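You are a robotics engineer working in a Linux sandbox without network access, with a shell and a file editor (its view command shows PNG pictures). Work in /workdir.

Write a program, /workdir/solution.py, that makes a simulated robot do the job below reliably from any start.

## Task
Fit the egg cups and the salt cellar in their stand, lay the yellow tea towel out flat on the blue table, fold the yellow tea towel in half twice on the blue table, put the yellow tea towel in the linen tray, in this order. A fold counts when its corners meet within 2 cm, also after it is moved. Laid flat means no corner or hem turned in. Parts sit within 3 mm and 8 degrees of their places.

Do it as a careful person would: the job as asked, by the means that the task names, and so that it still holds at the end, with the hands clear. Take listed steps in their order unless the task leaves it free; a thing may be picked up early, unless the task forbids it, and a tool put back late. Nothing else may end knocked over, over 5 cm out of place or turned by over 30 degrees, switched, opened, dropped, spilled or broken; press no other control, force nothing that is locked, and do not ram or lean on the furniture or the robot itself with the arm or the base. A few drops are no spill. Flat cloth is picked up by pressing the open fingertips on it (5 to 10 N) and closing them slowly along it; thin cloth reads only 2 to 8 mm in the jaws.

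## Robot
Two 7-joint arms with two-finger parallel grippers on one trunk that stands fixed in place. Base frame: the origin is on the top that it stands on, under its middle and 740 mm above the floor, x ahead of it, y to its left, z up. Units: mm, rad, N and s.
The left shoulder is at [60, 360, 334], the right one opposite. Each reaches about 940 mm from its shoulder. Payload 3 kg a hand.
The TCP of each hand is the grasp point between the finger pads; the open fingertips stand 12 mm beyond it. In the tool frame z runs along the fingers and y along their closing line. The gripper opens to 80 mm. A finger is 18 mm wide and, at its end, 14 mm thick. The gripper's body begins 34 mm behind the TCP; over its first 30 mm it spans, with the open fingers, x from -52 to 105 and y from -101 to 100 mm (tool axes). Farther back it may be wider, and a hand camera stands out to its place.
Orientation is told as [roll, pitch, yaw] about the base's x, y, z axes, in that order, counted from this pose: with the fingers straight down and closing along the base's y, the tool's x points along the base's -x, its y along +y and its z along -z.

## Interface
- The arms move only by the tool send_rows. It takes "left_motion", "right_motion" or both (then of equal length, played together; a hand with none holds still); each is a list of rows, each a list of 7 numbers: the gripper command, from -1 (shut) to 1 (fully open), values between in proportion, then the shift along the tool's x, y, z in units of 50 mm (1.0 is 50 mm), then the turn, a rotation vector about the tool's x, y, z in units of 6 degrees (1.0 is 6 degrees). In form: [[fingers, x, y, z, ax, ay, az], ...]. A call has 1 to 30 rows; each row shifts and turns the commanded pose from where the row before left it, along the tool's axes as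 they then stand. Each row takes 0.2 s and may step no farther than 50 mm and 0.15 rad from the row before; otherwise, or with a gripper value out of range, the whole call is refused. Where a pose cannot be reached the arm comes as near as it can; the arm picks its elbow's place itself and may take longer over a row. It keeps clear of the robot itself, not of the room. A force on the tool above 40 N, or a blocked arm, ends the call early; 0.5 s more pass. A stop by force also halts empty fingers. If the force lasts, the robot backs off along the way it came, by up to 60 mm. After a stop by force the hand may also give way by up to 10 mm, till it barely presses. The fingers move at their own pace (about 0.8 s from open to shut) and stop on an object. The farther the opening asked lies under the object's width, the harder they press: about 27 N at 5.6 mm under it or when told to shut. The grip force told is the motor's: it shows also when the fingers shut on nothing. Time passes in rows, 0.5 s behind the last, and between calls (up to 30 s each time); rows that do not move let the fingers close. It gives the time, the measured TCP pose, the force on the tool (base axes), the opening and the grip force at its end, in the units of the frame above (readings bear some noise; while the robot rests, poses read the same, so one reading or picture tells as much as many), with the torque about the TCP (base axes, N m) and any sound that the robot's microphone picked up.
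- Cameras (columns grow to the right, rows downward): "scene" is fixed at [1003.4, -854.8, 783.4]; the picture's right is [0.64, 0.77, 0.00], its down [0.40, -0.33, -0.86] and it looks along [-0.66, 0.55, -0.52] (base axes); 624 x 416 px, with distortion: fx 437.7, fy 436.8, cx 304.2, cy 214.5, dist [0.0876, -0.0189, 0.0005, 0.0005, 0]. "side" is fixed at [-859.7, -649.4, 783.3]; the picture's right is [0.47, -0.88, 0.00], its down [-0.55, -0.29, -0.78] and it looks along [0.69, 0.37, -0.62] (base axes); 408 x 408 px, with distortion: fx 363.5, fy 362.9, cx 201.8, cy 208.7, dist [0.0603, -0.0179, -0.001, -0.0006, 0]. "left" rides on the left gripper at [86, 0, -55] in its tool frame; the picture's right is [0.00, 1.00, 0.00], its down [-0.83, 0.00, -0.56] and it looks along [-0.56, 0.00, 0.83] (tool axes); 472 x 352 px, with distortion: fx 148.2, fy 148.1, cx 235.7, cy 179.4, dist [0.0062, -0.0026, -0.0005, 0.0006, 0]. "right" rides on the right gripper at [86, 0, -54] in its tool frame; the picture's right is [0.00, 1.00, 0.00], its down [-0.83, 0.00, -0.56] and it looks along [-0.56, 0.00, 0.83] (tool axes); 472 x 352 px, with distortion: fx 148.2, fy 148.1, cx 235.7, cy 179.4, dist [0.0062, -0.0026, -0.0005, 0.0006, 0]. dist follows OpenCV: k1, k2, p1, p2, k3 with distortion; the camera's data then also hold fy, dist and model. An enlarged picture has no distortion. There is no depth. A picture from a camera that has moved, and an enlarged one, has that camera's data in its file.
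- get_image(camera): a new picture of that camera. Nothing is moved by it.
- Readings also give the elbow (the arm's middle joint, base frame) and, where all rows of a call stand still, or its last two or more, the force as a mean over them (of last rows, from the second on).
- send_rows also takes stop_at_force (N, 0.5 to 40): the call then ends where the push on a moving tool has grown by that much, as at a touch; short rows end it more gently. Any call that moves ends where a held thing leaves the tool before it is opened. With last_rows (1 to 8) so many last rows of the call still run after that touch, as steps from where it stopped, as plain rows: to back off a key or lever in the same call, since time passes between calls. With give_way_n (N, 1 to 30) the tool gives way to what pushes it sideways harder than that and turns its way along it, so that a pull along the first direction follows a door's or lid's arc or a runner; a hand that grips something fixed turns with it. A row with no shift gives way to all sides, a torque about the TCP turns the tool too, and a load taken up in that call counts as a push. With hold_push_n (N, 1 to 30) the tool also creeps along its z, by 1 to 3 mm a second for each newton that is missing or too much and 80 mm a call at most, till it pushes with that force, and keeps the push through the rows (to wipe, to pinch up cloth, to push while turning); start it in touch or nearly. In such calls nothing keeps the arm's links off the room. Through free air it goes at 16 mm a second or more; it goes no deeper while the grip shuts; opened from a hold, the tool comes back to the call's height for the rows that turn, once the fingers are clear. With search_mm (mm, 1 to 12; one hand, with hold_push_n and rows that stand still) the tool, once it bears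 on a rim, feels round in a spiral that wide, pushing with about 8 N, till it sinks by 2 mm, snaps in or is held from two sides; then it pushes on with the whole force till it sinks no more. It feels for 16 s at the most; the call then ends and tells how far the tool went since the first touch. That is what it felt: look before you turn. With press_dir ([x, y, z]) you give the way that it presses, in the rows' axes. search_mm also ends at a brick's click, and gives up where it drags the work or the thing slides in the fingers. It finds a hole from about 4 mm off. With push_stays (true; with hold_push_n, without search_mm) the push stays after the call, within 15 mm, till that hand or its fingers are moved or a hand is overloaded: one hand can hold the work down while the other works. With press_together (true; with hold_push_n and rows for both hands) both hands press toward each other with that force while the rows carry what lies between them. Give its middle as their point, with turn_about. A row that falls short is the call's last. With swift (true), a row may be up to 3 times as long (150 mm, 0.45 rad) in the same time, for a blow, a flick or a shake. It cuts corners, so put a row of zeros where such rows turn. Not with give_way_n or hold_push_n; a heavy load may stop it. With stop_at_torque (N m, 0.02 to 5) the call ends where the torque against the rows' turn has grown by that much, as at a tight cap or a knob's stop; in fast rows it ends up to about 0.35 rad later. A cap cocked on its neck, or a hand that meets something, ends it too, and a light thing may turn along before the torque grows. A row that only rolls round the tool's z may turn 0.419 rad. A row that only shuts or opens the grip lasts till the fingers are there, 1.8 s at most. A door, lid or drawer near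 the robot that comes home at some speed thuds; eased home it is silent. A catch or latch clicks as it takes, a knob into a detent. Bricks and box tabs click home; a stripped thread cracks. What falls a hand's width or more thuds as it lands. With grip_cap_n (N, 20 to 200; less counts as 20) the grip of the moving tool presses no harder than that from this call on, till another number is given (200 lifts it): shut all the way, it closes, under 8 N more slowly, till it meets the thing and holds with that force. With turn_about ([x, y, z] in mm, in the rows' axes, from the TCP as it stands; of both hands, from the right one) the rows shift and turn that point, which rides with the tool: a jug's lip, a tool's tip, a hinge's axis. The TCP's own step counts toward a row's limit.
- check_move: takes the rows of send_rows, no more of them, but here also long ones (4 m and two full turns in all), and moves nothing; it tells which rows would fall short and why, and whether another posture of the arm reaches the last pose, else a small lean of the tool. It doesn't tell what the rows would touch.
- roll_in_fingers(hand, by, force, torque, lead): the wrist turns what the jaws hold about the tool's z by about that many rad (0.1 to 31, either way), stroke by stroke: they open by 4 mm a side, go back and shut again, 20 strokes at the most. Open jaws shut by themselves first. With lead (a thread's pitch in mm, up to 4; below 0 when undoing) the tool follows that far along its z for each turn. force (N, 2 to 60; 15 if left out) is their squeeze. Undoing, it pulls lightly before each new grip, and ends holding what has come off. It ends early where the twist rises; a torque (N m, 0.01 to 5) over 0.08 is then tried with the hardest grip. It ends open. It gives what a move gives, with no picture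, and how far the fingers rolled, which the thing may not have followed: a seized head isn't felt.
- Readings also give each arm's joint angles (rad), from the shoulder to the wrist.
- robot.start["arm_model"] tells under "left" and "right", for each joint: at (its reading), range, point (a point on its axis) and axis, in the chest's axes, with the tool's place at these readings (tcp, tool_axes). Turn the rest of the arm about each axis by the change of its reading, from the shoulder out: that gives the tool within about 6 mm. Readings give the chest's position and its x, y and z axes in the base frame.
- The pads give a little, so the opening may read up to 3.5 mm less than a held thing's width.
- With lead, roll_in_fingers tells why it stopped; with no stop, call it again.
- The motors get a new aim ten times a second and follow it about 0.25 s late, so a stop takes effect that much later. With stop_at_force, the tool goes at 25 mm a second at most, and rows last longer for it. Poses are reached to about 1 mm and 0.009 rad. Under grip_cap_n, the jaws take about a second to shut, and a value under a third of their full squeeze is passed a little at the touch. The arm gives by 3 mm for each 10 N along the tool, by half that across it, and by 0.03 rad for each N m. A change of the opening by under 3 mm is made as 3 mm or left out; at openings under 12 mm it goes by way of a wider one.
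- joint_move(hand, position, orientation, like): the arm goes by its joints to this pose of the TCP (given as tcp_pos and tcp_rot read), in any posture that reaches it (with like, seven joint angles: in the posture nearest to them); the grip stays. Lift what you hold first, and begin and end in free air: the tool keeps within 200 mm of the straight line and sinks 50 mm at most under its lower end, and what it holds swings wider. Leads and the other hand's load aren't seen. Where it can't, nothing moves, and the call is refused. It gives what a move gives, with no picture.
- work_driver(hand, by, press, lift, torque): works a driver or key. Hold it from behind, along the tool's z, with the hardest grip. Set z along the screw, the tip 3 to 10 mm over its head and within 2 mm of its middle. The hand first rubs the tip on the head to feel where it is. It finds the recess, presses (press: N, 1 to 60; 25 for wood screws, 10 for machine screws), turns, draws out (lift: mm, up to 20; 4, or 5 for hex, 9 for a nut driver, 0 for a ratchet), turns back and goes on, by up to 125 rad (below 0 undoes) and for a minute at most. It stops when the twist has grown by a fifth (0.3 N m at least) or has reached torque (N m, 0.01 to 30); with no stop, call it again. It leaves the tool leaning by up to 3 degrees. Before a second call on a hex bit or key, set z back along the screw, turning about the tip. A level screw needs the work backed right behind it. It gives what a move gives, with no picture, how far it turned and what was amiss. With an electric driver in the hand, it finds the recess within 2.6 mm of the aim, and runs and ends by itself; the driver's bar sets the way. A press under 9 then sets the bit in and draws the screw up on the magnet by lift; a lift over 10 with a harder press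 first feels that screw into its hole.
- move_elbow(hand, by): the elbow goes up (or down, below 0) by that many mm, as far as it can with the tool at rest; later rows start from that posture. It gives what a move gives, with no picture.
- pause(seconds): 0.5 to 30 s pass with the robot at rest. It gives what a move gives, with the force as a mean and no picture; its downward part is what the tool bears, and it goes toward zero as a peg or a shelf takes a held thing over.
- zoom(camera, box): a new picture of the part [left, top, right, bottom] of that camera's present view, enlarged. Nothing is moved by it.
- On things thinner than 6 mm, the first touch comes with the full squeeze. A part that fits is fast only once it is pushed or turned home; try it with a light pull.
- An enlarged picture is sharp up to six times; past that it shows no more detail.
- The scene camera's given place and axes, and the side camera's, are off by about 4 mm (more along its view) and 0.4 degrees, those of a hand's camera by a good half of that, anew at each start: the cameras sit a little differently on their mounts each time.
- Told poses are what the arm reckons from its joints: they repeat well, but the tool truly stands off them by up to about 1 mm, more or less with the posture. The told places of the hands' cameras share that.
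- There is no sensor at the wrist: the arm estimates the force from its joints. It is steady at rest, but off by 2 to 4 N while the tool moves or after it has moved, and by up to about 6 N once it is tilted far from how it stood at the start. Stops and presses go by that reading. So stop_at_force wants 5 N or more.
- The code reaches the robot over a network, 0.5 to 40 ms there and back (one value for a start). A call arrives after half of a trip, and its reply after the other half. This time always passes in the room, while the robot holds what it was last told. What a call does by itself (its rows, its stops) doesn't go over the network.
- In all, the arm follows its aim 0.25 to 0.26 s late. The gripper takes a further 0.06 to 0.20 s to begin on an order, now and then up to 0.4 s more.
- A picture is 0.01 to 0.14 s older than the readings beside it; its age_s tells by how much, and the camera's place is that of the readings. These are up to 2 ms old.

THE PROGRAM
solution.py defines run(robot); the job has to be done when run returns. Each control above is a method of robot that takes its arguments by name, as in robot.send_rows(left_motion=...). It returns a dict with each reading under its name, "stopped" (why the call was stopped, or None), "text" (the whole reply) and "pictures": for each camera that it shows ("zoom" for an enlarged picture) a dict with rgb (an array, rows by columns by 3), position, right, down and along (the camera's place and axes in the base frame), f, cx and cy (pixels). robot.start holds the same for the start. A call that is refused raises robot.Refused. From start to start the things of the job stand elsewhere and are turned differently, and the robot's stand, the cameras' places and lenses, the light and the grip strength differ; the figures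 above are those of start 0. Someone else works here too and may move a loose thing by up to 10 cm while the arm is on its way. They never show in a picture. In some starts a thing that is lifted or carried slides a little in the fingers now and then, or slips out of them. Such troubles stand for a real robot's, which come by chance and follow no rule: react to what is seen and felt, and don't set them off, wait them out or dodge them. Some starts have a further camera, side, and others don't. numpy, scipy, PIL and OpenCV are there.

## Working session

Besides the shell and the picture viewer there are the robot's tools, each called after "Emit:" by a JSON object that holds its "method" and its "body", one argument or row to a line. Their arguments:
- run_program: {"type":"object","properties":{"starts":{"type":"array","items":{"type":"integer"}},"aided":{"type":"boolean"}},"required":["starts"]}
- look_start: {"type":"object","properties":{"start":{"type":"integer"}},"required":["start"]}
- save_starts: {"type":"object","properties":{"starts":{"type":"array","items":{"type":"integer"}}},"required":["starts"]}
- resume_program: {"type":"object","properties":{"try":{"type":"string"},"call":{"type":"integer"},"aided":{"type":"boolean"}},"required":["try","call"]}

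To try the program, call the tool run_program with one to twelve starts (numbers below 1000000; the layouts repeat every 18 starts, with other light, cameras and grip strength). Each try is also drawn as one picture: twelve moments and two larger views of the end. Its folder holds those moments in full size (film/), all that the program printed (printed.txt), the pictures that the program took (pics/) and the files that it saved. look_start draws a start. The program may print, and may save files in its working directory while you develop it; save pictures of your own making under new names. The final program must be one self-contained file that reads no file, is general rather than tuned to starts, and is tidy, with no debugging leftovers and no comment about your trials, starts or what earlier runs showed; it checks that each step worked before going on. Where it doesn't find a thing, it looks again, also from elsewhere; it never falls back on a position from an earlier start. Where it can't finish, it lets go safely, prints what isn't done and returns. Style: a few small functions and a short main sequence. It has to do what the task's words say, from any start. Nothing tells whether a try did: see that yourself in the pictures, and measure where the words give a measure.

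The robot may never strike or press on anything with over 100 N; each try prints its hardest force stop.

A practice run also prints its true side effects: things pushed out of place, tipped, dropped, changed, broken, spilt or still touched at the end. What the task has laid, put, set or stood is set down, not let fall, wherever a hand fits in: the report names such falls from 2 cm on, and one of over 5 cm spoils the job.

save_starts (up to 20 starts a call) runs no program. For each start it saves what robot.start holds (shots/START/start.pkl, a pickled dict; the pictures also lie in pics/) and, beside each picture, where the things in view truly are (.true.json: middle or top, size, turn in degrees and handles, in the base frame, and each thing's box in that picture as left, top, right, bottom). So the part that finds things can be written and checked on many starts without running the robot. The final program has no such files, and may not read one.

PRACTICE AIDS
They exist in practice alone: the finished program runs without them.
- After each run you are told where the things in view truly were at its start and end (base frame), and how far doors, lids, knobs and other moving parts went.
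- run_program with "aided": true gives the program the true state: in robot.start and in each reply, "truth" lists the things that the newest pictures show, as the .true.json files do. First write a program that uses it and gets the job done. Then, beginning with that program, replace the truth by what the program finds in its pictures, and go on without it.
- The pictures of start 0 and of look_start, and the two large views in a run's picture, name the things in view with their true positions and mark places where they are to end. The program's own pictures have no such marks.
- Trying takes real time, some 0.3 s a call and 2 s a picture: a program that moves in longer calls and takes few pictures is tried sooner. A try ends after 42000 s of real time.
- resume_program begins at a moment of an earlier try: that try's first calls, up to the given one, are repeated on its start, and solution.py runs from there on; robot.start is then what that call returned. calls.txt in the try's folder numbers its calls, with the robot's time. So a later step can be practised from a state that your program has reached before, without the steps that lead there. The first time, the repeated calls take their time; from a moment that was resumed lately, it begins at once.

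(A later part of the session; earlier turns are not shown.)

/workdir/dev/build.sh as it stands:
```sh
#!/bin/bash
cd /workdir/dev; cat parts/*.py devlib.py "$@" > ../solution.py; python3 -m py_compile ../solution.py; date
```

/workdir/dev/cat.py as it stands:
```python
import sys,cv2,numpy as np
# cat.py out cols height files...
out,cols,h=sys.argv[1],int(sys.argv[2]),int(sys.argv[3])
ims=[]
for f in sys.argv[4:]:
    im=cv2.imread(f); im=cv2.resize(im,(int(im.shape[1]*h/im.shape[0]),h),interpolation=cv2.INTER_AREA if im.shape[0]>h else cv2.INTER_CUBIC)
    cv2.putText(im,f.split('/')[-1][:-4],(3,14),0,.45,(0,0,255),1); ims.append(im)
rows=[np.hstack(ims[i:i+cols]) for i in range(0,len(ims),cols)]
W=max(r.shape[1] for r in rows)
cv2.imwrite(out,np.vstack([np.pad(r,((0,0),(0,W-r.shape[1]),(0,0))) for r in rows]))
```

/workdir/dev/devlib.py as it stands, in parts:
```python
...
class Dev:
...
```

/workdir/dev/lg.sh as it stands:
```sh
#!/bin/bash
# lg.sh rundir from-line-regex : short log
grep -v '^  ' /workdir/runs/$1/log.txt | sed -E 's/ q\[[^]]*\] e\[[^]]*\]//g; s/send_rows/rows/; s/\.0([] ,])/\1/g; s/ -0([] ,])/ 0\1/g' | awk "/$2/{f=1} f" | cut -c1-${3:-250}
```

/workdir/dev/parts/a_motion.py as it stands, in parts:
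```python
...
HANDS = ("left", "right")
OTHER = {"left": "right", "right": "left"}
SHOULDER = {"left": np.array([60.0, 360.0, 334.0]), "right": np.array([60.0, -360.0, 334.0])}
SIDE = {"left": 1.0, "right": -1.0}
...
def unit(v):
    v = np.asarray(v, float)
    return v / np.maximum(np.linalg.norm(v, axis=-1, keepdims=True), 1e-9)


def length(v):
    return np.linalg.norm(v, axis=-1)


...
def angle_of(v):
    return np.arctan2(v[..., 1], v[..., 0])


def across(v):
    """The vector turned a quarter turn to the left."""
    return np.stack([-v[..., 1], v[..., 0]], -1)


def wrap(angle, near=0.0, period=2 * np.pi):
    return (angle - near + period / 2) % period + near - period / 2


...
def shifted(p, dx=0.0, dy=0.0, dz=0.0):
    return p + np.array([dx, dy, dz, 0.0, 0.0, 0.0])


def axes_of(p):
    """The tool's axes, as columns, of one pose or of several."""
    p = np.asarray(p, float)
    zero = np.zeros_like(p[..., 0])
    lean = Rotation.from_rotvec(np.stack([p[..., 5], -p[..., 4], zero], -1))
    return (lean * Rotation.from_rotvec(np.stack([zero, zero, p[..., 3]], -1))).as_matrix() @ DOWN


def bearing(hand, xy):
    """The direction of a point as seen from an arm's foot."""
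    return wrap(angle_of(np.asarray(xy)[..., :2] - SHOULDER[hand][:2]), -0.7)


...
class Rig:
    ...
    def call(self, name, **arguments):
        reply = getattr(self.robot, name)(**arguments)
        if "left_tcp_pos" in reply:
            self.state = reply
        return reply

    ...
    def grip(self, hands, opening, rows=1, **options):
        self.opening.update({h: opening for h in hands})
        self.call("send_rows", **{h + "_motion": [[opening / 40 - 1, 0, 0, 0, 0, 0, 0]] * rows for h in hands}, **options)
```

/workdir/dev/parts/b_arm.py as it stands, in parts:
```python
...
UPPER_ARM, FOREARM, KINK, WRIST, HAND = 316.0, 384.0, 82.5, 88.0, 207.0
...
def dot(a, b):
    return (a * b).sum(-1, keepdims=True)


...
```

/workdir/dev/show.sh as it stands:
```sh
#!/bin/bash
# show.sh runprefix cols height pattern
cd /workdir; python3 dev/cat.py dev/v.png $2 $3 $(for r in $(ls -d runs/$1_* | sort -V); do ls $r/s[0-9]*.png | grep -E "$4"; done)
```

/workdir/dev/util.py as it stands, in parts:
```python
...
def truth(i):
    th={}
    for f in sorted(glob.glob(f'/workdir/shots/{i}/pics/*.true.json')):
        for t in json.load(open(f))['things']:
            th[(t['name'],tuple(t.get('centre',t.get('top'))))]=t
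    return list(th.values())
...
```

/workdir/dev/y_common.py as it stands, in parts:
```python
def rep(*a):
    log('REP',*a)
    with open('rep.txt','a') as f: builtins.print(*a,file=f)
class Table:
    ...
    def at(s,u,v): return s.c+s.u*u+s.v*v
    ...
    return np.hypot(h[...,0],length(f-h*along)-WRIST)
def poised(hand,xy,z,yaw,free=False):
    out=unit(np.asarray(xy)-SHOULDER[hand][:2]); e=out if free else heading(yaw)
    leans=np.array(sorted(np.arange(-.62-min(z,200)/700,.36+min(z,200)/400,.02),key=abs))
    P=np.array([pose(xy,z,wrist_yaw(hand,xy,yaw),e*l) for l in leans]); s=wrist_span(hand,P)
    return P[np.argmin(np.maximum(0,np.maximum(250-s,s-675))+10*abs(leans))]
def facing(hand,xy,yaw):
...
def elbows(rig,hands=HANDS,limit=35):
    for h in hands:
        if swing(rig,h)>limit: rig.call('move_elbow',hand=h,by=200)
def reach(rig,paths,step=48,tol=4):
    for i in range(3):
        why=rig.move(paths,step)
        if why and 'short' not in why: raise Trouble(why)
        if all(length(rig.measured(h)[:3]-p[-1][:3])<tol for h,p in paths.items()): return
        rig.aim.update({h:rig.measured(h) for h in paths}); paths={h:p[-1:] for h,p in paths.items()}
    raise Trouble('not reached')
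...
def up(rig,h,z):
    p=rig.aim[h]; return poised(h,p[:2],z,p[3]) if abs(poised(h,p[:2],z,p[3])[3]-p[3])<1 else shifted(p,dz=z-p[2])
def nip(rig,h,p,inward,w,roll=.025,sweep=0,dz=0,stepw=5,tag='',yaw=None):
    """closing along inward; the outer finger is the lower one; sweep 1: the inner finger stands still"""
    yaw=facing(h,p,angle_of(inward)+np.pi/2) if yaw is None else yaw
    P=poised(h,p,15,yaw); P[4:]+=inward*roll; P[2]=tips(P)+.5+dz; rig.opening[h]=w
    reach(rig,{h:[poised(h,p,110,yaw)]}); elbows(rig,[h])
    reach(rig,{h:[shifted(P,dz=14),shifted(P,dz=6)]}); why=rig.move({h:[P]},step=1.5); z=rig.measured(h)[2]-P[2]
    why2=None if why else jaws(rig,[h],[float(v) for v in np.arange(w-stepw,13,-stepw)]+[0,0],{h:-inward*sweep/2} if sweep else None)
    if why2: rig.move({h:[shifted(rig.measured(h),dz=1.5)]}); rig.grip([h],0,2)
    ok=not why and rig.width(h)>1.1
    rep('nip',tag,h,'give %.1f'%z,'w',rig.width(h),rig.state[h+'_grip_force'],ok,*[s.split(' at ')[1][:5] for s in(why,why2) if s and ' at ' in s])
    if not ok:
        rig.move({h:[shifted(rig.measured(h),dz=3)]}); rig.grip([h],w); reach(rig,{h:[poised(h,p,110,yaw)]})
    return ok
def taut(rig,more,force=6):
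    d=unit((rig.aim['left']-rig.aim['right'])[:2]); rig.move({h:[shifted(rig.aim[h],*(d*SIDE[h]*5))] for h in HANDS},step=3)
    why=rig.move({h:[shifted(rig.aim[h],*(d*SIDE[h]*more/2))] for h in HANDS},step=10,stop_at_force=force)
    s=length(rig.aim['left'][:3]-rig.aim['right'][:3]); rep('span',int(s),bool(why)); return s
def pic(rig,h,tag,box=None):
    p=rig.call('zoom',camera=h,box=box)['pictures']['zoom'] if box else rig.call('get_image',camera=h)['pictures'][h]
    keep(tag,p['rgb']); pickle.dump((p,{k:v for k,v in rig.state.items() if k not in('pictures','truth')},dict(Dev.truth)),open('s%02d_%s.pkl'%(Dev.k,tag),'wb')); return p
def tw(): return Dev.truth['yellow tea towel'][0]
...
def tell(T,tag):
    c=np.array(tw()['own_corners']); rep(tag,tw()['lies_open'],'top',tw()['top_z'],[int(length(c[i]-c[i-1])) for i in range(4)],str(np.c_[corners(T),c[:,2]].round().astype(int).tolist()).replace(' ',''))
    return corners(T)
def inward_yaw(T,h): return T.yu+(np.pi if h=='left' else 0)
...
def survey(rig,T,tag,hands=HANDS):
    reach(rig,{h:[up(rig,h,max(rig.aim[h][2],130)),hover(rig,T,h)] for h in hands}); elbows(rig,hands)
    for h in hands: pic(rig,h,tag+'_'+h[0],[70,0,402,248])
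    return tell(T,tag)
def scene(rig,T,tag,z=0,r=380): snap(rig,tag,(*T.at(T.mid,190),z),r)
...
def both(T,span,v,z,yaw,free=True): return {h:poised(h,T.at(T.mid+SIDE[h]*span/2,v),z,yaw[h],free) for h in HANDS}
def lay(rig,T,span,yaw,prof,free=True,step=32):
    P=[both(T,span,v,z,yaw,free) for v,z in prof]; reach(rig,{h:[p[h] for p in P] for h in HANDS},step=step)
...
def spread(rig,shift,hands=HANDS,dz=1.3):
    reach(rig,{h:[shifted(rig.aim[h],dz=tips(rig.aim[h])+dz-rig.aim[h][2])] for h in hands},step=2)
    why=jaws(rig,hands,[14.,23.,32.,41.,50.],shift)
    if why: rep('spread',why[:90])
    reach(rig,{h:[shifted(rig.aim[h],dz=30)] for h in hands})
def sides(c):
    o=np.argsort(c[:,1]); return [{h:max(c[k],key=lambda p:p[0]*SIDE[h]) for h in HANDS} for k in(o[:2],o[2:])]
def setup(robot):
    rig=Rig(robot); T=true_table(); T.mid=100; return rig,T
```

Emit:
{"method": "run_program", "body": {
  "starts": [2,20,48,66],
  "aided": true
}}

```text
start 2: the program ran to its end; ended at 143 s after 75 calls; force stops 1, the hardest at 50 N; side effects: drying towel is still touched; picture: runs/016_start2/film.png
truly, at the start (base frame, mm): egg cup stand middle [474.0, -502.0, 8.0], turned 95.0 degrees; banded egg cup middle [326.0, -532.0, 26.0], turned 41.0 degrees; banded egg cup middle [531.0, -319.0, 26.0], turned 13.0 degrees; banded egg cup middle [199.0, -373.0, 26.0], turned -37.0 degrees; banded egg cup middle [390.0, -382.0, 26.0], turned -21.0 degrees; blue salt cellar middle [168.0, -447.0, 35.0], turned 1.0 degrees; yellow tea towel middle [144.0, -906.0, 22.0], its own corners [[250.0, -788.0, 1.0], [199.0, -888.0, 1.0], [-10.0, -908.0, 1.0], [239.0, -1020.0, 1.0]], 25% lying open; blue table top [210.0, -100.0, 0.0], turned -90.0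 degrees; linen tray inside top [361.0, 365.0, 5.0], turned -89.0 degrees; plastic plant pot middle [-85.0, -910.0, 60.0], turned -90.0 degrees; succulent middle [-85.0, -570.0, 53.0], turned 160.0 degrees
truly, at the end (base frame, mm): egg cup stand middle [474.0, -502.0, 8.0], turned 95.0 degrees; banded egg cup middle [326.0, -532.0, 26.0], turned 41.0 degrees; banded egg cup middle [531.0, -319.0, 26.0], turned 13.0 degrees; banded egg cup middle [199.0, -373.0, 26.0], turned -37.0 degrees; banded egg cup middle [390.0, -382.0, 26.0], turned -21.0 degrees; blue salt cellar middle [168.0, -447.0, 35.0], turned 1.0 degrees; yellow tea towel middle [225.0, -4.0, 234.0], its own corners [[193.0, -259.0, 74.0], [272.0, -225.0, 367.0], [274.0, 225.0, 373.0], [210.0, 245.0, 78.0]], 21% lying open; blue table top [210.0, -100.0, 0.0], turned -90.0 degrees; linen tray inside top [389.0, 403.0, 5.0], turned -90.0 degrees; linen tray middle [389.0, 403.0, 15.0], turned 90.0 degrees
EXC Trouble('stopped in row 7 (left hand): the arm was blocked (forearm on something outside); the commanded pose is now the measured one')

start 20: the program ran to its end; ended at 74 s after 40 calls; force stops 0; side effects: drying towel is still touched; picture: runs/016_start20/film.png
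truly, at the start (base frame, mm): egg cup stand middle [474.0, -502.0, 8.0], turned 95.0 degrees; banded egg cup middle [326.0, -532.0, 26.0], turned 41.0 degrees; banded egg cup middle [531.0, -319.0, 26.0], turned 13.0 degrees; banded egg cup middle [199.0, -373.0, 26.0], turned -37.0 degrees; banded egg cup middle [390.0, -382.0, 26.0], turned -21.0 degrees; blue salt cellar middle [168.0, -447.0, 35.0], turned 1.0 degrees; yellow tea towel middle [144.0, -906.0, 22.0], its own corners [[250.0, -788.0, 1.0], [199.0, -888.0, 1.0], [-10.0, -908.0, 1.0], [239.0, -1020.0, 1.0]], 25% lying open; blue table top [210.0, -100.0, 0.0], turned -90.0 degrees; linen tray inside top [361.0, 365.0, 5.0], turned -89.0 degrees; plastic plant pot middle [-85.0, -910.0, 60.0], turned -90.0 degrees; succulent middle [-85.0, -570.0, 53.0], turned 160.0 degrees
truly, at the end (base frame, mm): egg cup stand middle [474.0, -502.0, 8.0], turned 95.0 degrees; banded egg cup middle [326.0, -532.0, 26.0], turned 41.0 degrees; banded egg cup middle [531.0, -319.0, 26.0], turned 13.0 degrees; banded egg cup middle [199.0, -373.0, 26.0], turned -37.0 degrees; banded egg cup middle [390.0, -382.0, 26.0], turned -21.0 degrees; blue salt cellar middle [168.0, -447.0, 35.0], turned 1.0 degrees; yellow tea towel middle [225.0, 58.0, 317.0], its own corners [[251.0, -229.0, 378.0], [229.0, 45.0, 199.0], [208.0, 226.0, 98.0], [238.0, 231.0, 380.0]], 11% lying open; blue table top [210.0, -100.0, 0.0], turned -90.0 degrees; linen tray inside top [390.0, 402.0, 5.0], turned -90.0 degrees; linen tray middle [390.0, 402.0, 15.0], turned 90.0 degrees
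EXC Trouble('stopped in row 9 (left hand): the arm was blocked (forearm on something outside); the commanded pose is now the measured one')

start 48: the program ran to its end; ended at 170 s after 91 calls; force stops 1, the hardest at 89 N; side effects: linen tray is still touched; picture: runs/016_start48/film.png
truly, at the start (base frame, mm): egg cup stand middle [220.0, -279.0, 8.0], turned 60.0 degrees; banded egg cup middle [34.0, -93.0, 26.0], turned 39.0 degrees; banded egg cup middle [209.0, -93.0, 26.0], turned -24.0 degrees; banded egg cup middle [92.0, -166.0, 26.0], turned 179.0 degrees; banded egg cup middle [84.0, 71.0, 26.0], turned 58.0 degrees; blue salt cellar middle [267.0, -131.0, 35.0], turned 145.0 degrees; yellow tea towel middle [-384.0, -439.0, 23.0], its own corners [[-229.0, -394.0, 1.0], [-332.0, -426.0, 1.0], [-415.0, -410.0, 33.0], [-363.0, -575.0, 1.0]], 21% lying open; blue table top [290.0, 205.0, 0.0], turned -135.0 degrees; linen tray inside top [583.0, 343.0, 5.0], turned -126.0 degrees
truly, at the end (base frame, mm): egg cup stand middle [220.0, -279.0, 8.0], turned 60.0 degrees; banded egg cup middle [34.0, -93.0, 26.0], turned 39.0 degrees; banded egg cup middle [209.0, -93.0, 26.0], turned -24.0 degrees; banded egg cup middle [92.0, -166.0, 26.0], turned 179.0 degrees; banded egg cup middle [84.0, 71.0, 26.0], turned 58.0 degrees; blue salt cellar middle [267.0, -131.0, 35.0], turned 145.0 degrees; yellow tea towel middle [504.0, 132.0, 4.0], its own corners [[384.0, -87.0, 15.0], [379.0, -105.0, 1.0], [751.0, 242.0, 1.0], [730.0, 268.0, 1.0]], 52% lying open; blue table top [290.0, 205.0, 0.0], turned -135.0 degrees; linen tray inside top [772.0, 436.0, 5.0], turned -135.0 degrees; linen tray middle [772.0, 436.0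, 15.0], turned 45.0 degrees
EXC Trouble('stopped in row 3 (left hand): the force on the tool passed its limit at 89 N (the readings are from after the stop); the commanded pose is now the measured one')

start 66: the program ran to its end; ended at 116 s after 62 calls; force stops 1, the hardest at 48 N; side effects: drying towel is still touched; picture: runs/016_start66/film.png
truly, at the start (base frame, mm): egg cup stand middle [220.0, -279.0, 8.0], turned 60.0 degrees; banded egg cup middle [34.0, -93.0, 26.0], turned 39.0 degrees; banded egg cup middle [209.0, -93.0, 26.0], turned -24.0 degrees; banded egg cup middle [92.0, -166.0, 26.0], turned 179.0 degrees; banded egg cup middle [84.0, 71.0, 26.0], turned 58.0 degrees; blue salt cellar middle [267.0, -131.0, 35.0], turned 145.0 degrees; yellow tea towel middle [-384.0, -439.0, 23.0], its own corners [[-229.0, -394.0, 1.0], [-332.0, -426.0, 1.0], [-415.0, -410.0, 33.0], [-363.0, -575.0, 1.0]], 21% lying open; blue table top [290.0, 205.0, 0.0], turned -135.0 degrees; linen tray inside top [583.0, 343.0, 5.0], turned -126.0 degrees
truly, at the end (base frame, mm): egg cup stand middle [220.0, -279.0, 8.0], turned 60.0 degrees; banded egg cup middle [34.0, -93.0, 26.0], turned 39.0 degrees; banded egg cup middle [209.0, -93.0, 26.0], turned -24.0 degrees; banded egg cup middle [92.0, -166.0, 26.0], turned 179.0 degrees; banded egg cup middle [84.0, 71.0, 26.0], turned 58.0 degrees; blue salt cellar middle [267.0, -131.0, 35.0], turned 145.0 degrees; yellow tea towel middle [415.0, 24.0, 143.0], its own corners [[425.0, -140.0, 18.0], [383.0, 27.0, 1.0], [405.0, 100.0, 101.0], [385.0, 78.0, 38.0]], 11% lying open; blue table top [290.0, 205.0, 0.0], turned -135.0 degrees; linen tray inside top [771.0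, 435.0, 5.0], turned -135.0 degrees; linen tray middle [771.0, 435.0, 15.0], turned 45.0 degrees
EXC Trouble('stopped in row 9 (left hand): the held thing left the tool; the commanded pose is now the measured one')
```

```bash
cd /workdir/runs; for d in $(ls -d 016_* | sort -V); do echo == $d; tail -n +5 $d/rep.txt | cut -c1-150; done; cd ../dev;  ./show.sh 016 10 140 'diag|long|flat|f1|f2|end'
```

```text
== 016_start2
air 1.9
span 580 False
diag 0.59 top 87.0 [474, 335, 505, 313] [[-211,336,66],[-18,69,1],[395,361,2],[203,113,1]]
nip D left give 0.9 w 2.9 7.3 True 50 N 
span 469 True
flat0 0.99 top 18.0 [490, 351, 509, 352] [[-158,15,6],[-147,366,3],[362,355,3],[332,4,1]]
nip edge left give 1.2 w 2.6 26.1 True
nip edge right give 4.8 w 0.0 20.1 False
again 0.95 top 19.0 [495, 350, 470, 345] [[-153,27,6],[-130,377,3],[340,357,8],[342,12,1]]
nip edge right give 1.3 w 4.2 3.1 True
span 453 True
== 016_start20
air 2.1
span 580 False
diag 0.44 top 81.0 [419, 300, 448, 256] [[-203,76,75],[-3,288,1],[384,61,2],[184,222,5]]
nip D left give 1.2 w 3.1 37.3 True
span 431 True
== 016_start48
air 1.9
span 580 False
diag 0.58 top 85.0 [467, 316, 486, 349] [[-202,336,80],[-4,101,3],[389,389,0],[194,99,1]]
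nip D left give 0.7 w 2.5 28.8 True
span 475 True
flat0 0.87 top 37.0 [483, 288, 512, 300] [[-151,55,32],[-152,342,1],[361,346,1],[332,48,24]]
nip edge left give 1.4 w 2.2 29.2 True
nip edge right give 0.8 w 2.5 28.8 True
span 507 True
flat1 1.0 top 17.0 [507, 333, 513, 348] [[-161,18,4],[-156,351,1],[357,364,1],[347,16,1]]
nip mid left give 0.6 w 2.5 29.0 True
nip mid right give 0.4 w 2.5 29.2 True
span 504 True
f1hang 0.07 top 235.0 [507, 9, 510, 33] [[-147,211,64],[-156,212,67],[354,220,44],[360,220,77]]
f1 0.52 top 20.0 [495, 23, 508, 33] [[-140,273,15],[-156,282,1],[352,300,1],[356,267,1]]
== 016_start66
air 1.9
span 580 False
diag 0.48 top 85.0 [425, 296, 440, 284] [[-204,77,76],[-17,294,1],[384,111,10],[159,285,1]]
nip D left give 2.3 w 1.9 25.0 True
span 451 True
flat0 0.42 top 35.0 [447, 327, 226, 300] [[-116,368,1],[162,194,1],[322,35,1],[330,336,1]]
nip edge left give 2.2 w 1.9 24.7 True
nip edge right give 2.7 w 3.0 25.0 True
```

View /workdir/dev/v.png

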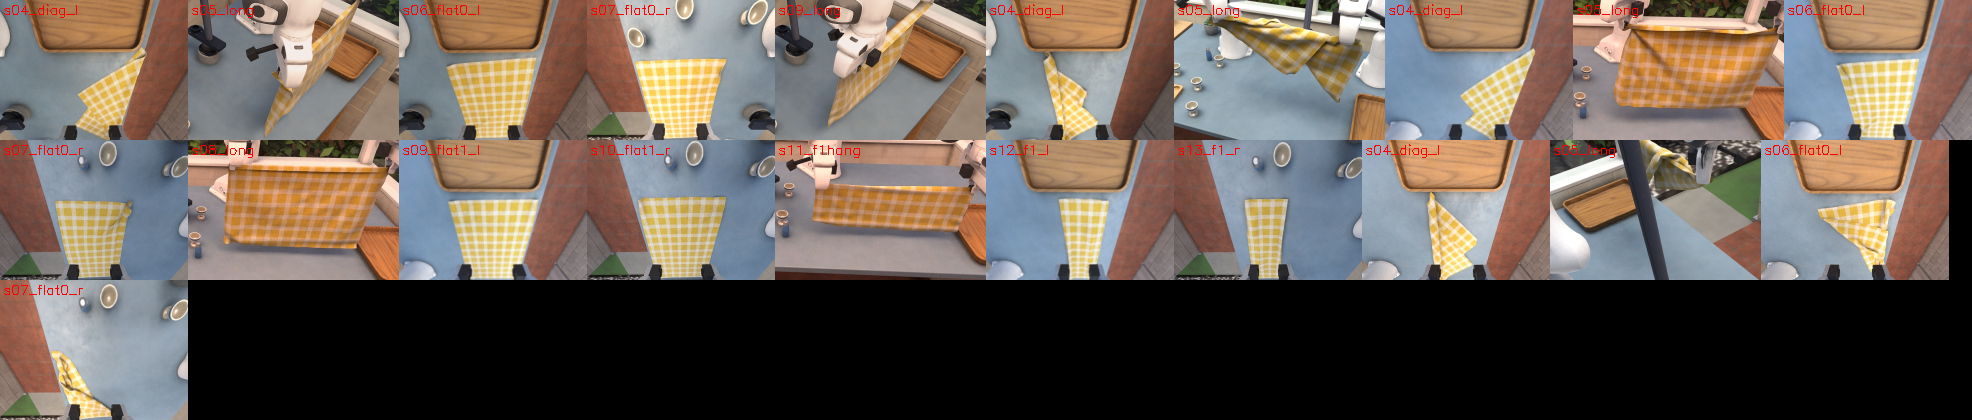

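```bash
cd /workdir/runs; for s in 2 20 48; do grep -v '^  ' 016_start$s/log.txt | grep '^#' | tail -2 | cut -c1-330; done
```

```text
#73 send_rows r4 t 140.7 l [408.9 227.7 379.1 -0.1 -0.3 -0.2] F[-1.5, -6.8, 0.3] w2.6/25.9 q[0.54,-0.58,-0.15,2.5,-0.08,1.22,0.44] e[-23 425 643] r [409.3 -225.6 379.4 0.0 -0.2 -0.3] F[-2.5, 4.3, -1.4] w2.6/26.0 q[0.62,-0.58,-0.21,2.5,-0.13,1.23,0.48] e[-17 -436 641] stopped in row 2 (left hand): the force on the tool changed by
#75 send_rows r8 t 143.2 l [261.8 224.9 379.4 0.0 -0.4 -0.2] F[0.2, -2.5, 0.4] w2.6/26.0 q[0.53,-1.07,0.04,2.78,0.04,1.43,0.55] e[-145 478 559] r [260.0 -225.0 380.0 -0.1 0.2 -0.0] F[1.4, 1.7, -2.7] w2.6/25.8 q[0.65,-1.08,-0.04,2.78,-0.04,1.44,0.64] e[-128 -507 555] stopped in row 7 (left hand): the arm was blocked (forearm on s
#37 send_rows r7 t 71.1 l [449.7 215.8 399.3 -89.8 -0.3 -0.0] F[-0.4, -3.9, 1.0] w2.9/37.4 q[0.49,-0.45,-0.12,2.35,-0.05,1.24,-1.17] e[9 397 654] r [450.3 -216.1 399.8 134.6 -0.4 -0.2] F[1.0, 2.0, -0.1] w2.6/37.0 q[0.58,-0.45,-0.2,2.34,-0.09,1.25,-1.92] e[14 -408 654] stopped in row 3 (left hand): the force on the tool changed b
#40 send_rows r13 t 74.3 l [237.4 213.4 380.4 -90.3 0.3 0.5] F[0.0, -0.9, -0.1] w2.9/37.0 q[0.53,-1.13,0.12,2.79,0.1,1.47,-1.01] e[-161 477 543] r [235.7 -214.9 381.9 134.7 0.1 -0.2] F[-1.4, -2.0, -0.7] w2.6/37.1 q[0.66,-1.13,0.02,2.8,0.02,1.48,-1.68] e[-139 -511 544] stopped in row 9 (left hand): the arm was blocked (forearm on
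#90 send_rows r2 t 169.3 l [673.2 300.8 110.9 -45.3 0.1 -0.1] F[1.2, -0.1, -0.2] w70.1/0.0 q[-0.01,0.51,0.11,1.97,-0.09,0.67,-0.64] e[287 353 569] 
#91 send_rows r1 t 170.5 l [672.7 300.9 43.8 -45.4 -2.0 -1.2] F[2.8, -2.1, 2.2] w69.8/0.1 q[-0.02,0.66,0.11,1.92,-0.08,0.6,-0.65] e[319 356 533] stopped in row 3 (left hand): the force on the tool passed its limit at 89 N (the readings
```

```bash
cd /workdir/dev; python3 cat.py v.png 4 350 ../runs/016_start48/s{06,07,09,10,11,12,13}_*.png ../runs/016_start2/s07*.png
```

```text
(no output)
```

View /workdir/dev/v.png

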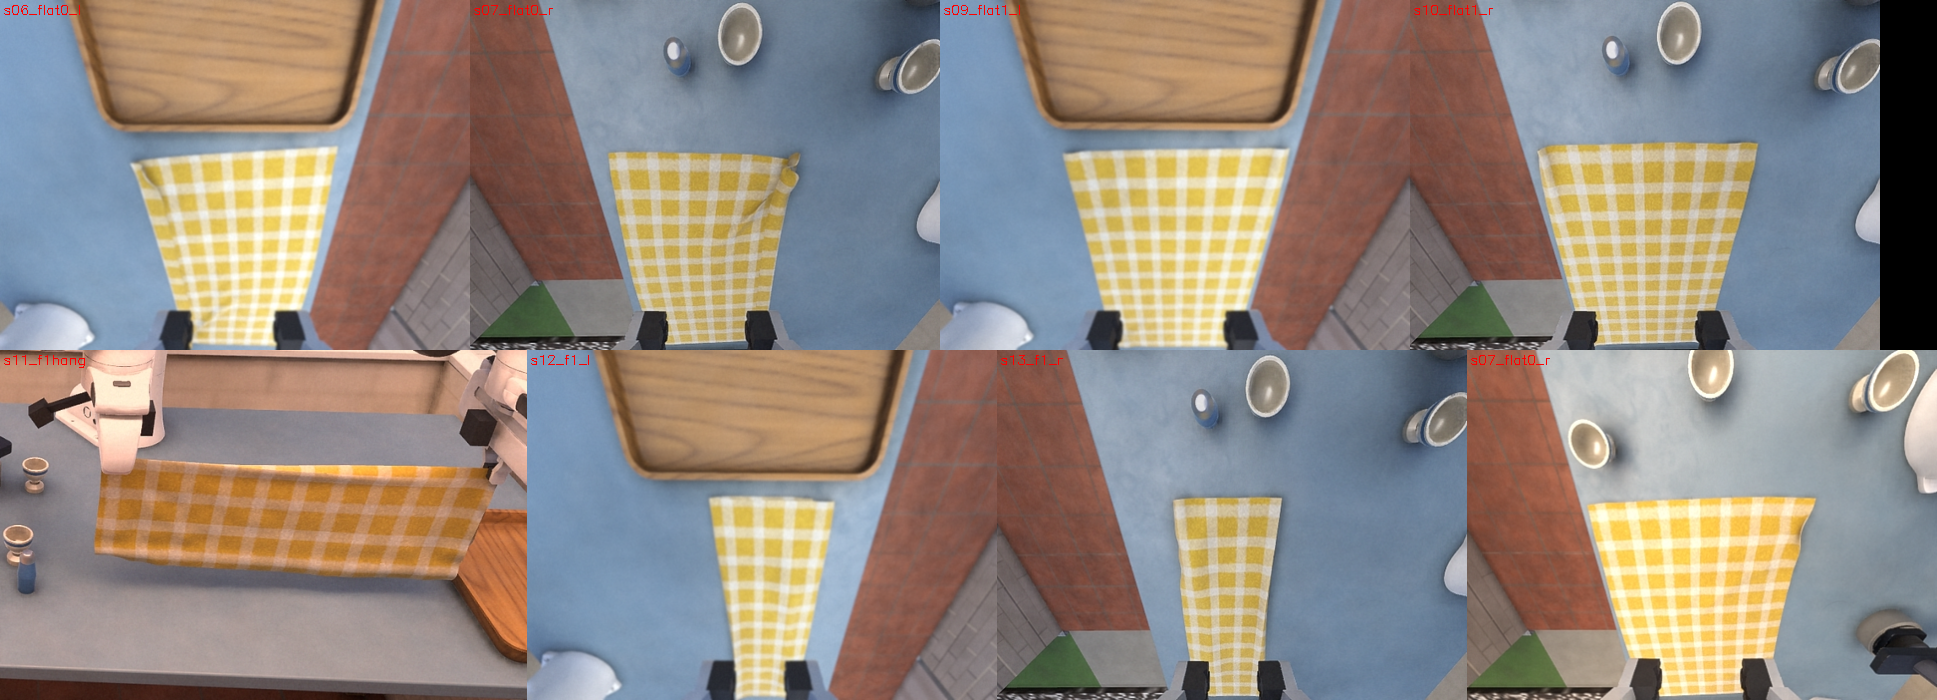

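```bash
cd /workdir/dev; grep -n zoom ../runs/016_start48/calls.txt | cut -c1-100 | tail -6
python3 - <<'E'
s=open('y_common.py').read()
s=s.replace('''def poised(hand,xy,z,yaw,free=False):''','''def elbow_out(hand,p):
    along=axes_of(p)[...,2]; f=p[...,:3]-HAND*along-SHOULDER[hand]; w=f-WRIST*unit(f-dot(f,along)*along); d=length(w)
    return 327*np.cos(np.arctan2(w[...,2],length(w[...,:2]))+np.arccos(np.clip((d*d+327**2-393**2)/(654*d),-1,1)))
def poised(hand,xy,z,yaw,free=False):''')
s=s.replace("np.maximum(250-s,s-675))+10*abs(leans))","np.maximum(250-s,s-675))+np.maximum(0,-110-elbow_out(hand,P))+10*abs(leans))").replace("-.62-min(z,200)/700","-.62-min(z,200)/500")
s=s.replace("reach(rig,{h:[shifted(P,dz=14),shifted(P,dz=6)]}); why","reach(rig,{h:[shifted(P,dz=40)]}); reach(rig,{h:[shifted(P,dz=6)]},step=8); why")
s=s.replace("[70,0,402,248]","[100,10,372,213]")
s+='''
IN=lambda e:[(425,390),(425,190),(360,165),(e+60,60),(e+15,30),(e,22)]
OUT=lambda e:[(e-350,390),(e-362,355),(e-310,318),(e-30,50),(e,22)]
def grab_edge(rig,T,c,far,along_u,tag='edge'):
    for h in HANDS:
        for i in range(4):
            E=sides(c)[far]; a=unit(T.at(*E[OTHER[h]])-T.at(*E[h])); b=across(a)*SIDE[h]*(1-2*far)
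            p,d=(a*21+b*(10+4*i),a) if along_u else (a*(12+4*i)+b*21,b)
            if nip(rig,h,T.at(*E[h])+p,d,50+4*i,tag=tag): break
            c=survey(rig,T,'again',[h])
    return {g:wrap(T.yv if along_u else T.yu,rig.aim[g][3],np.pi) for g in HANDS}
def ends(T,c):
    o=np.argsort(c[:,0]); return [T.at(*c[k].mean(0)) for k in(o[:2],o[2:])]
def gaps(tag):
    c=np.array(tw()['own_corners']); rep(tag,'gaps',[int(length(c[i]-c[j])) for i,j in((0,1),(2,3),(0,3),(1,2),(0,2),(1,3))])
'''
open('y_common.py','w').write(s)
E
cat > e15.py <<'E'
def fold1(rig,T,c,kind):
    if kind=='mid':
        for h in HANDS:
            for i in range(3):
                near,far=[{g:T.at(*e[g]) for g in HANDS} for e in sides(c)]; b=unit(far[h]-near[h]); a=-across(b)*SIDE[h]
                if nip(rig,h,(near[h]+far[h])/2+a*(12+5*i),b,34+10*i,roll=0,dz=.6,tag='mid',yaw=angle_of(a)): break
        yaw={h:inward_yaw(T,h) for h in HANDS}; P=both(T,450,220,230,yaw)
        reach(rig,{g:[up(rig,g,100),P[g]] for g in HANDS}); elbows(rig); s=taut(rig,50); scene(rig,T,'f1hang',100); tell(T,'f1hang')
        lay(rig,T,s-3,yaw,[(360,200),(310,160),(165,45),(130,20)]); rig.grip(HANDS,24); return survey(rig,T,'f1')
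    if kind=='plain':
        yaw=grab_edge(rig,T,c,0,False); s=length(rig.aim['left'][:2]-rig.aim['right'][:2]); F=sides(c)[1]; e=(F['left'][1]+F['right'][1])/2; T.mid=(F['left'][0]+F['right'][0])/2
        lay(rig,T,s,yaw,[(e-300,90),(e-180,160),(e-60,90),(e,24)],free=False,step=25); scene(rig,T,'f1held'); tell(T,'f1held'); rig.grip(HANDS,30); return survey(rig,T,'f1')
    au=kind=='u'; yaw=grab_edge(rig,T,c,1,au); inset=10 if au else 21
    P=both(T,430,300,400,yaw); reach(rig,{g:[up(rig,g,90),P[g]] for g in HANDS}); elbows(rig); s=taut(rig,70)-3
    lay(rig,T,s,yaw,[(425,390),(425,190),(360,165),(110,140)],free=not au); scene(rig,T,'f1half'); c=tell(T,'f1half')
    F=sides(c)[1]; e=(F['left'][1]+F['right'][1])/2-inset; T.mid=(F['left'][0]+F['right'][0])/2
    lay(rig,T,s,yaw,[(e-160,165),(e-60,90),(e,24)],free=False,step=25); scene(rig,T,'f1held'); tell(T,'f1held')
    spread(rig,{g:(T.u*SIDE[g] if au else T.v)/2 for g in HANDS},dz=3); return survey(rig,T,'f1')
def fold2(rig,T,c,kind):
    h='right'; reach(rig,{'left':[poised('left',T.at(430,230),380,T.yu+np.pi,True)]})
    lo,hi=ends(T,c); a=unit(hi-lo); side=across(a)*84; lo,hi=lo+side,hi+side
    for i in range(3):
        if nip(rig,h,lo+a*(21+4*i),a,60,roll=.05,sweep=.4,dz=.8,tag='end'): break
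    yaw=rig.aim[h][3]; Q=lambda p,z:poised(h,p,z,yaw,z>100)
    if kind=='plain':
        reach(rig,{h:[Q(lo+a*60,110),Q(lo+a*250,230)]},step=30); scene(rig,T,'f2hang',100); tell(T,'f2hang')
        reach(rig,{h:[Q(hi-a*80,110),Q(hi,26)]},step=25); rig.grip([h],30); return survey(rig,T,'f2')
    reach(rig,{h:[Q(lo+a*60,150),Q(lo+a*60,400),Q(lo-a*20,540)]},step=35); rig.call('pause',seconds=1); scene(rig,T,'f2hang',200,450); tell(T,'f2hang')
    reach(rig,{h:[Q(lo+a*40,470),Q(lo+a*320,215)]},step=25); scene(rig,T,'f2half',100); c=tell(T,'f2half')
    z=np.array(tw()['own_corners'])[:,2]; e=T.at(*c[np.argsort(z)[:2]].mean(0))+side
    reach(rig,{h:[Q(e+a*190,190),Q(e+a*80,95),Q(e+a*22,26)]},step=25); spread(rig,{h:-a/2},[h],6.); return survey(rig,T,'f2')
def carry(rig,T,c,kind):
    h='left'; reach(rig,{'right':[poised('right',T.at(-260,230),380,T.yu,True)]})
    a=T.u*np.sign(T.mid-c[:,0].mean()); e=T.at(*c.mean(0))-T.v*84
    if kind=='loop': e,a=e+a*243,-a
    for i in range(3):
        if nip(rig,h,e+a*(21+4*i),a,66,roll=.08,sweep=.4,dz=2.5,tag='all'): break
    y0=rig.aim[h][3]; t=T.at(500,180); turn=wrap(angle_of(-T.v)-angle_of(a)); way=1
    if abs(y0+turn-bearing(h,t)+.785)>2.2: turn=-turn; way=-1
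    Q=lambda v,z:poised(h,t+T.v*v*way,z,y0+turn,z>100)
    reach(rig,{h:[poised(h,e+a*60,120,y0),poised(h,e+a*120,330,y0),Q(-135,330)]},step=35); rig.call('pause',seconds=1); scene(rig,T,'hang',100,500); tell(T,'hang')
    reach(rig,{h:[Q(-135,265),Q(-95,230),Q(70,70),Q(103,34)]},step=25); rig.grip([h],24); reach(rig,{h:[shifted(rig.aim[h],dz=60),Q(0,250)]}); pic(rig,h,'intray'); tell(T,'intray')
@guarded
def run(robot):
    Dev.truth['blue table']=[{'top':[290,205,0],'yaw':-135}]
    rig,T=setup(robot); c=survey(rig,T,'flat'); c=fold1(rig,T,c,K[0]); gaps('f1'); T.mid=100; c=fold2(rig,T,c,K[1]); gaps('f2'); carry(rig,T,c,K[2]); gaps('end')
E
echo "K=('u','u','open')" > k.py; ./build.sh y_common.py e15.py k.py
```

```text
61:61 118.3 s zoom
68:68 130.8 s zoom
69:69 130.8 s zoom
82:82 156.6 s zoom
87:87 165.0 s zoom
88:88 165.1 s zoom
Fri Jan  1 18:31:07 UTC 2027
```

Emit:
{"method": "resume_program", "body": {
  "try": "016_start48",
  "call": 67,
  "aided": true
}}

```text
start 48: the program ran to its end; ended at 220 s after 62 calls; force stops 1, the hardest at 56 N; side effects: none; picture: runs/017_start48/film.png
truly, at the start (base frame, mm): egg cup stand middle [220.0, -279.0, 8.0], turned 60.0 degrees; banded egg cup middle [34.0, -93.0, 26.0], turned 39.0 degrees; banded egg cup middle [209.0, -93.0, 26.0], turned -24.0 degrees; banded egg cup middle [92.0, -166.0, 26.0], turned 179.0 degrees; banded egg cup middle [84.0, 71.0, 26.0], turned 58.0 degrees; blue salt cellar middle [267.0, -131.0, 35.0], turned 145.0 degrees; yellow tea towel middle [-384.0, -439.0, 23.0], its own corners [[-229.0, -394.0, 1.0], [-332.0, -426.0, 1.0], [-415.0, -410.0, 33.0], [-363.0, -575.0, 1.0]], 21% lying open; blue table top [290.0, 205.0, 0.0], turned -135.0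 degrees; linen tray inside top [583.0, 343.0, 5.0], turned -126.0 degrees
truly, at the end (base frame, mm): egg cup stand middle [220.0, -279.0, 8.0], turned 60.0 degrees; banded egg cup middle [34.0, -93.0, 26.0], turned 39.0 degrees; banded egg cup middle [209.0, -93.0, 26.0], turned -24.0 degrees; banded egg cup middle [92.0, -166.0, 26.0], turned 179.0 degrees; banded egg cup middle [84.0, 71.0, 26.0], turned 58.0 degrees; blue salt cellar middle [267.0, -131.0, 35.0], turned 145.0 degrees; yellow tea towel middle [745.0, 288.0, 20.0], its own corners [[634.0, 117.0, 5.0], [638.0, 143.0, 4.0], [902.0, 355.0, 9.0], [789.0, 282.0, 52.0]], 26% lying open; blue table top [290.0, 205.0, 0.0], turned -135.0 degrees; linen tray inside top [772.0, 434.0, 5.0], turned -135.0 degrees; linen tray middle [772.0, 434.0, 15.0], turned 45.0 degrees
EXC Trouble('not reached')
```

```bash
cd /workdir/runs; cut -c1-150 017_*/rep.txt; cd ../dev;  ./show.sh 017 8 185 'f1|f2|end|hang|tray'
```

```text
flat 1.0 top 17.0 [507, 333, 513, 348] [[-161,18,4],[-156,351,1],[357,364,1],[347,16,1]]
nip edge left give 0.4 w 2.5 28.7 True
nip edge right give 1.0 w 1.6 29.0 True
span 509 True
f1half 0.22 top 145.0 [209, 22, 260, 200] [[181,305,5],[197,290,1],[354,124,127],[380,315,70]]
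f1held 0.25 top 61.0 [231, 26, 334, 133] [[181,305,5],[202,290,4],[535,320,19],[407,298,52]]
spread stopped in row 5 (left hand): the force on the tool passed its limit at 56 N (the readings
f1 0.26 top 60.0 [231, 26, 337, 140] [[181,305,5],[202,290,4],[538,326,9],[407,298,52]]
f1 gaps [26, 140, 231, 337, 357, 210]
nip end right give 0.0 w 0.0 21.8 False
nip end right give -0.1 w 0.0 22.2 False
nip end right give 0.0 w 0.0 22.9 False
```

```bash
cd /workdir/dev; ./lg.sh 017_start48 '#1[5-9] ' 300 | head -12
```

```text
#15 rows r8 t 156.1 l [724.7 215.1 400.4 -45.2 0 0.2] F[1.8, -0.5, -0.6] w2.5/29.1 r [420.4 -87.8 401.1 135.1 0 -0.3] F[-0.2, -0.5, -2.1] w1.6/29 
#16 move_elbo r2 t 156.9 r [420.3 -87.8 401 135.1 0 -0.3] F[-0.3, -0.5, -2] w1.6/29.4 
#17 rows r3 t 157.8 l [728.3 218.7 400 -44.7 0 0.2] F[1.8, -2.4, -1.1] w2.5/29.1 r [417.3 -91.7 400.9 135.1 0 -0.3] F[-0.1, -0.8, -2.1] w1.6/28.8 
#18 rows r6 t 159.6 l [752.9 243.7 400.1 -44.7 -0.2 0.2] F[0.2, -1.2, 0.3] w2.5/29.6 r [392.6 -116.2 401.1 135.1 0.1 -0.2] F[-0.2, 0.3, -1.5] w0.0/22.8 stopped in row 4 (right hand): the held thing left the tool; the commanded pose is now the
REP span 509 True
#19 rows r19 t 164.7 l [617.9 376.7 139.8 -45.2 0 0.2] F[3.1, -0.9, -0.4] w2.5/29.1 r [258.6 19.6 139.2 135 0.1 -0.1] F[1.1, -1.4, -0.2] w0.0/23 
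TOWEL f1half [[634, 117, 5], [634, 139, 1], [628, 367, 127], [781, 251, 70]] 0.22 145 {}
REP f1half 0.22 top 145 [209, 22, 260, 200] [[181,305,5],[197,290,1],[354,124,127],[380,315,70]]
#22 rows r15 t 168.7 l [880.3 369.4 24.8 -45.1 16.8 -16.5] F[1.8, -0.4, 4.1] w2.5/29.3 r [520.8 12.6 24.2 135.1 0.4 -0.2] F[0.9, -0.6, -1.4] w0.0/22.9 
TOWEL f1held [[634, 117, 5], [638, 143, 4], [894, 357, 19], [789, 282, 52]] 0.25 61 {}
REP f1held 0.25 top 61 [231, 26, 334, 133] [[181,305,5],[202,290,4],[535,320,19],[407,298,52]]
#24 rows r5 t 170.3 l [880.8 369.5 23.7 -45 16.9 -16.5] F[0.7, -1.8, 8.9] w2.5/28.7 r [520.7 11.7 14.5 135 0.4 -0.3] F[-1.7, -0.2, -0.8] w0.0/22.9 
```

```bash
cd /workdir/dev; python3 - <<'E'
s=open('y_common.py').read()
s=s.replace("50+4*i,tag=tag): break","50+4*i,sweep=along_u*.9,tag=tag): break")
open('y_common.py','w').write(s)
s=open('e15.py').read()
s=s.replace("    P=both(T,430,300,400,yaw); reach(rig,{g:[up(rig,g,90),P[g]] for g in HANDS}); elbows(rig); s=taut(rig,70)-3\n","    s=length(rig.aim['left'][:2]-rig.aim['right'][:2])+2; rep('span',s); P=both(T,s,300,400,yaw); reach(rig,{g:[up(rig,g,90),P[g]] for g in HANDS}); elbows(rig); scene(rig,T,'f1hang',200); tell(T,'f1hang')\n")
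open('e15.py','w').write(s)
E
./build.sh y_common.py e15.py k.py
```

```text
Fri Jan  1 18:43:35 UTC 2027
```

Emit:
{"method": "resume_program", "body": {
  "try": "016_start48",
  "call": 67,
  "aided": true
}}

```text
start 48: the program ran to its end; ended at 232 s after 61 calls; force stops 0; side effects: none; picture: runs/018_start48/film.png
truly, at the start (base frame, mm): egg cup stand middle [220.0, -279.0, 8.0], turned 60.0 degrees; banded egg cup middle [34.0, -93.0, 26.0], turned 39.0 degrees; banded egg cup middle [209.0, -93.0, 26.0], turned -24.0 degrees; banded egg cup middle [92.0, -166.0, 26.0], turned 179.0 degrees; banded egg cup middle [84.0, 71.0, 26.0], turned 58.0 degrees; blue salt cellar middle [267.0, -131.0, 35.0], turned 145.0 degrees; yellow tea towel middle [-384.0, -439.0, 23.0], its own corners [[-229.0, -394.0, 1.0], [-332.0, -426.0, 1.0], [-415.0, -410.0, 33.0], [-363.0, -575.0, 1.0]], 21% lying open; blue table top [290.0, 205.0, 0.0], turned -135.0 degrees; linen tray inside top [583.0, 343.0, 5.0], turned -126.0 degrees
truly, at the end (base frame, mm): egg cup stand middle [220.0, -279.0, 8.0], turned 60.0 degrees; banded egg cup middle [34.0, -93.0, 26.0], turned 39.0 degrees; banded egg cup middle [209.0, -93.0, 26.0], turned -24.0 degrees; banded egg cup middle [92.0, -166.0, 26.0], turned 179.0 degrees; banded egg cup middle [84.0, 71.0, 26.0], turned 58.0 degrees; blue salt cellar middle [267.0, -131.0, 35.0], turned 145.0 degrees; yellow tea towel middle [826.0, 409.0, 25.0], its own corners [[788.0, 479.0, 17.0], [835.0, 415.0, 41.0], [811.0, 460.0, 6.0], [799.0, 406.0, 7.0]], 17% lying open; blue table top [290.0, 205.0, 0.0], turned -135.0 degrees; linen tray inside top [772.0, 434.0, 5.0], turned -135.0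 degrees; linen tray middle [772.0, 434.0, 15.0], turned 45.0 degrees
```

```bash
cd /workdir/runs; cut -c1-150 018_*/rep.txt; cd ../dev;  ./show.sh 018 7 200 'f1|f2|end|hang|tray'
```

```text
flat 1.0 top 17.0 [507, 333, 513, 348] [[-161,18,4],[-156,351,1],[357,364,1],[347,16,1]]
nip edge left give 0.4 w 2.5 28.7 True
nip edge right give 0.2 w 2.5 29.4 True
span 428.5172830587105
f1hang 0.19 top 406.0 [504, 294, 430, 290] [[-162,289,98],[-115,324,387],[315,314,388],[343,298,99]]
f1half 0.69 top 145.0 [508, 234, 430, 227] [[-159,327,1],[-115,135,127],[315,124,127],[349,317,11]]
f1held 0.51 top 30.0 [507, 41, 431, 37] [[-158,330,1],[-120,337,12],[312,326,12],[349,317,10]]
f1 0.51 top 21.0 [511, 36, 441, 35] [[-161,330,1],[-125,336,2],[316,326,2],[350,317,8]]
f1 gaps [36, 35, 511, 441, 477, 475]
nip end right give 2.4 w 2.2 29.0 True
f2hang 0.1 top 543.0 [307, 190, 428, 106] [[-220,233,312],[-198,296,490],[-201,279,62],[-184,187,10]]
f2half 0.31 top 219.0 [303, 189, 314, 192] [[78,235,7],[146,300,172],[-127,294,16],[-201,116,11]]
f2 0.3 top 44.0 [311, 141, 182, 219] [[99,194,4],[-33,145,18],[-92,318,15],[-206,131,15]]
f2 gaps [141, 219, 311, 182, 228, 173]
nip all left give 3.6 w 8.4 21.0 True
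hang 0.09 top 363.0 [80, 167, 222, 68] [[542,32,181],[533,44,348],[543,92,131],[490,93,175]]
intray 0.17 top 74.0 [74, 82, 61, 55] [[546,158,17],[534,237,41],[549,188,6],[502,218,7]]
end gaps [82, 55, 74, 61, 31, 50]
```

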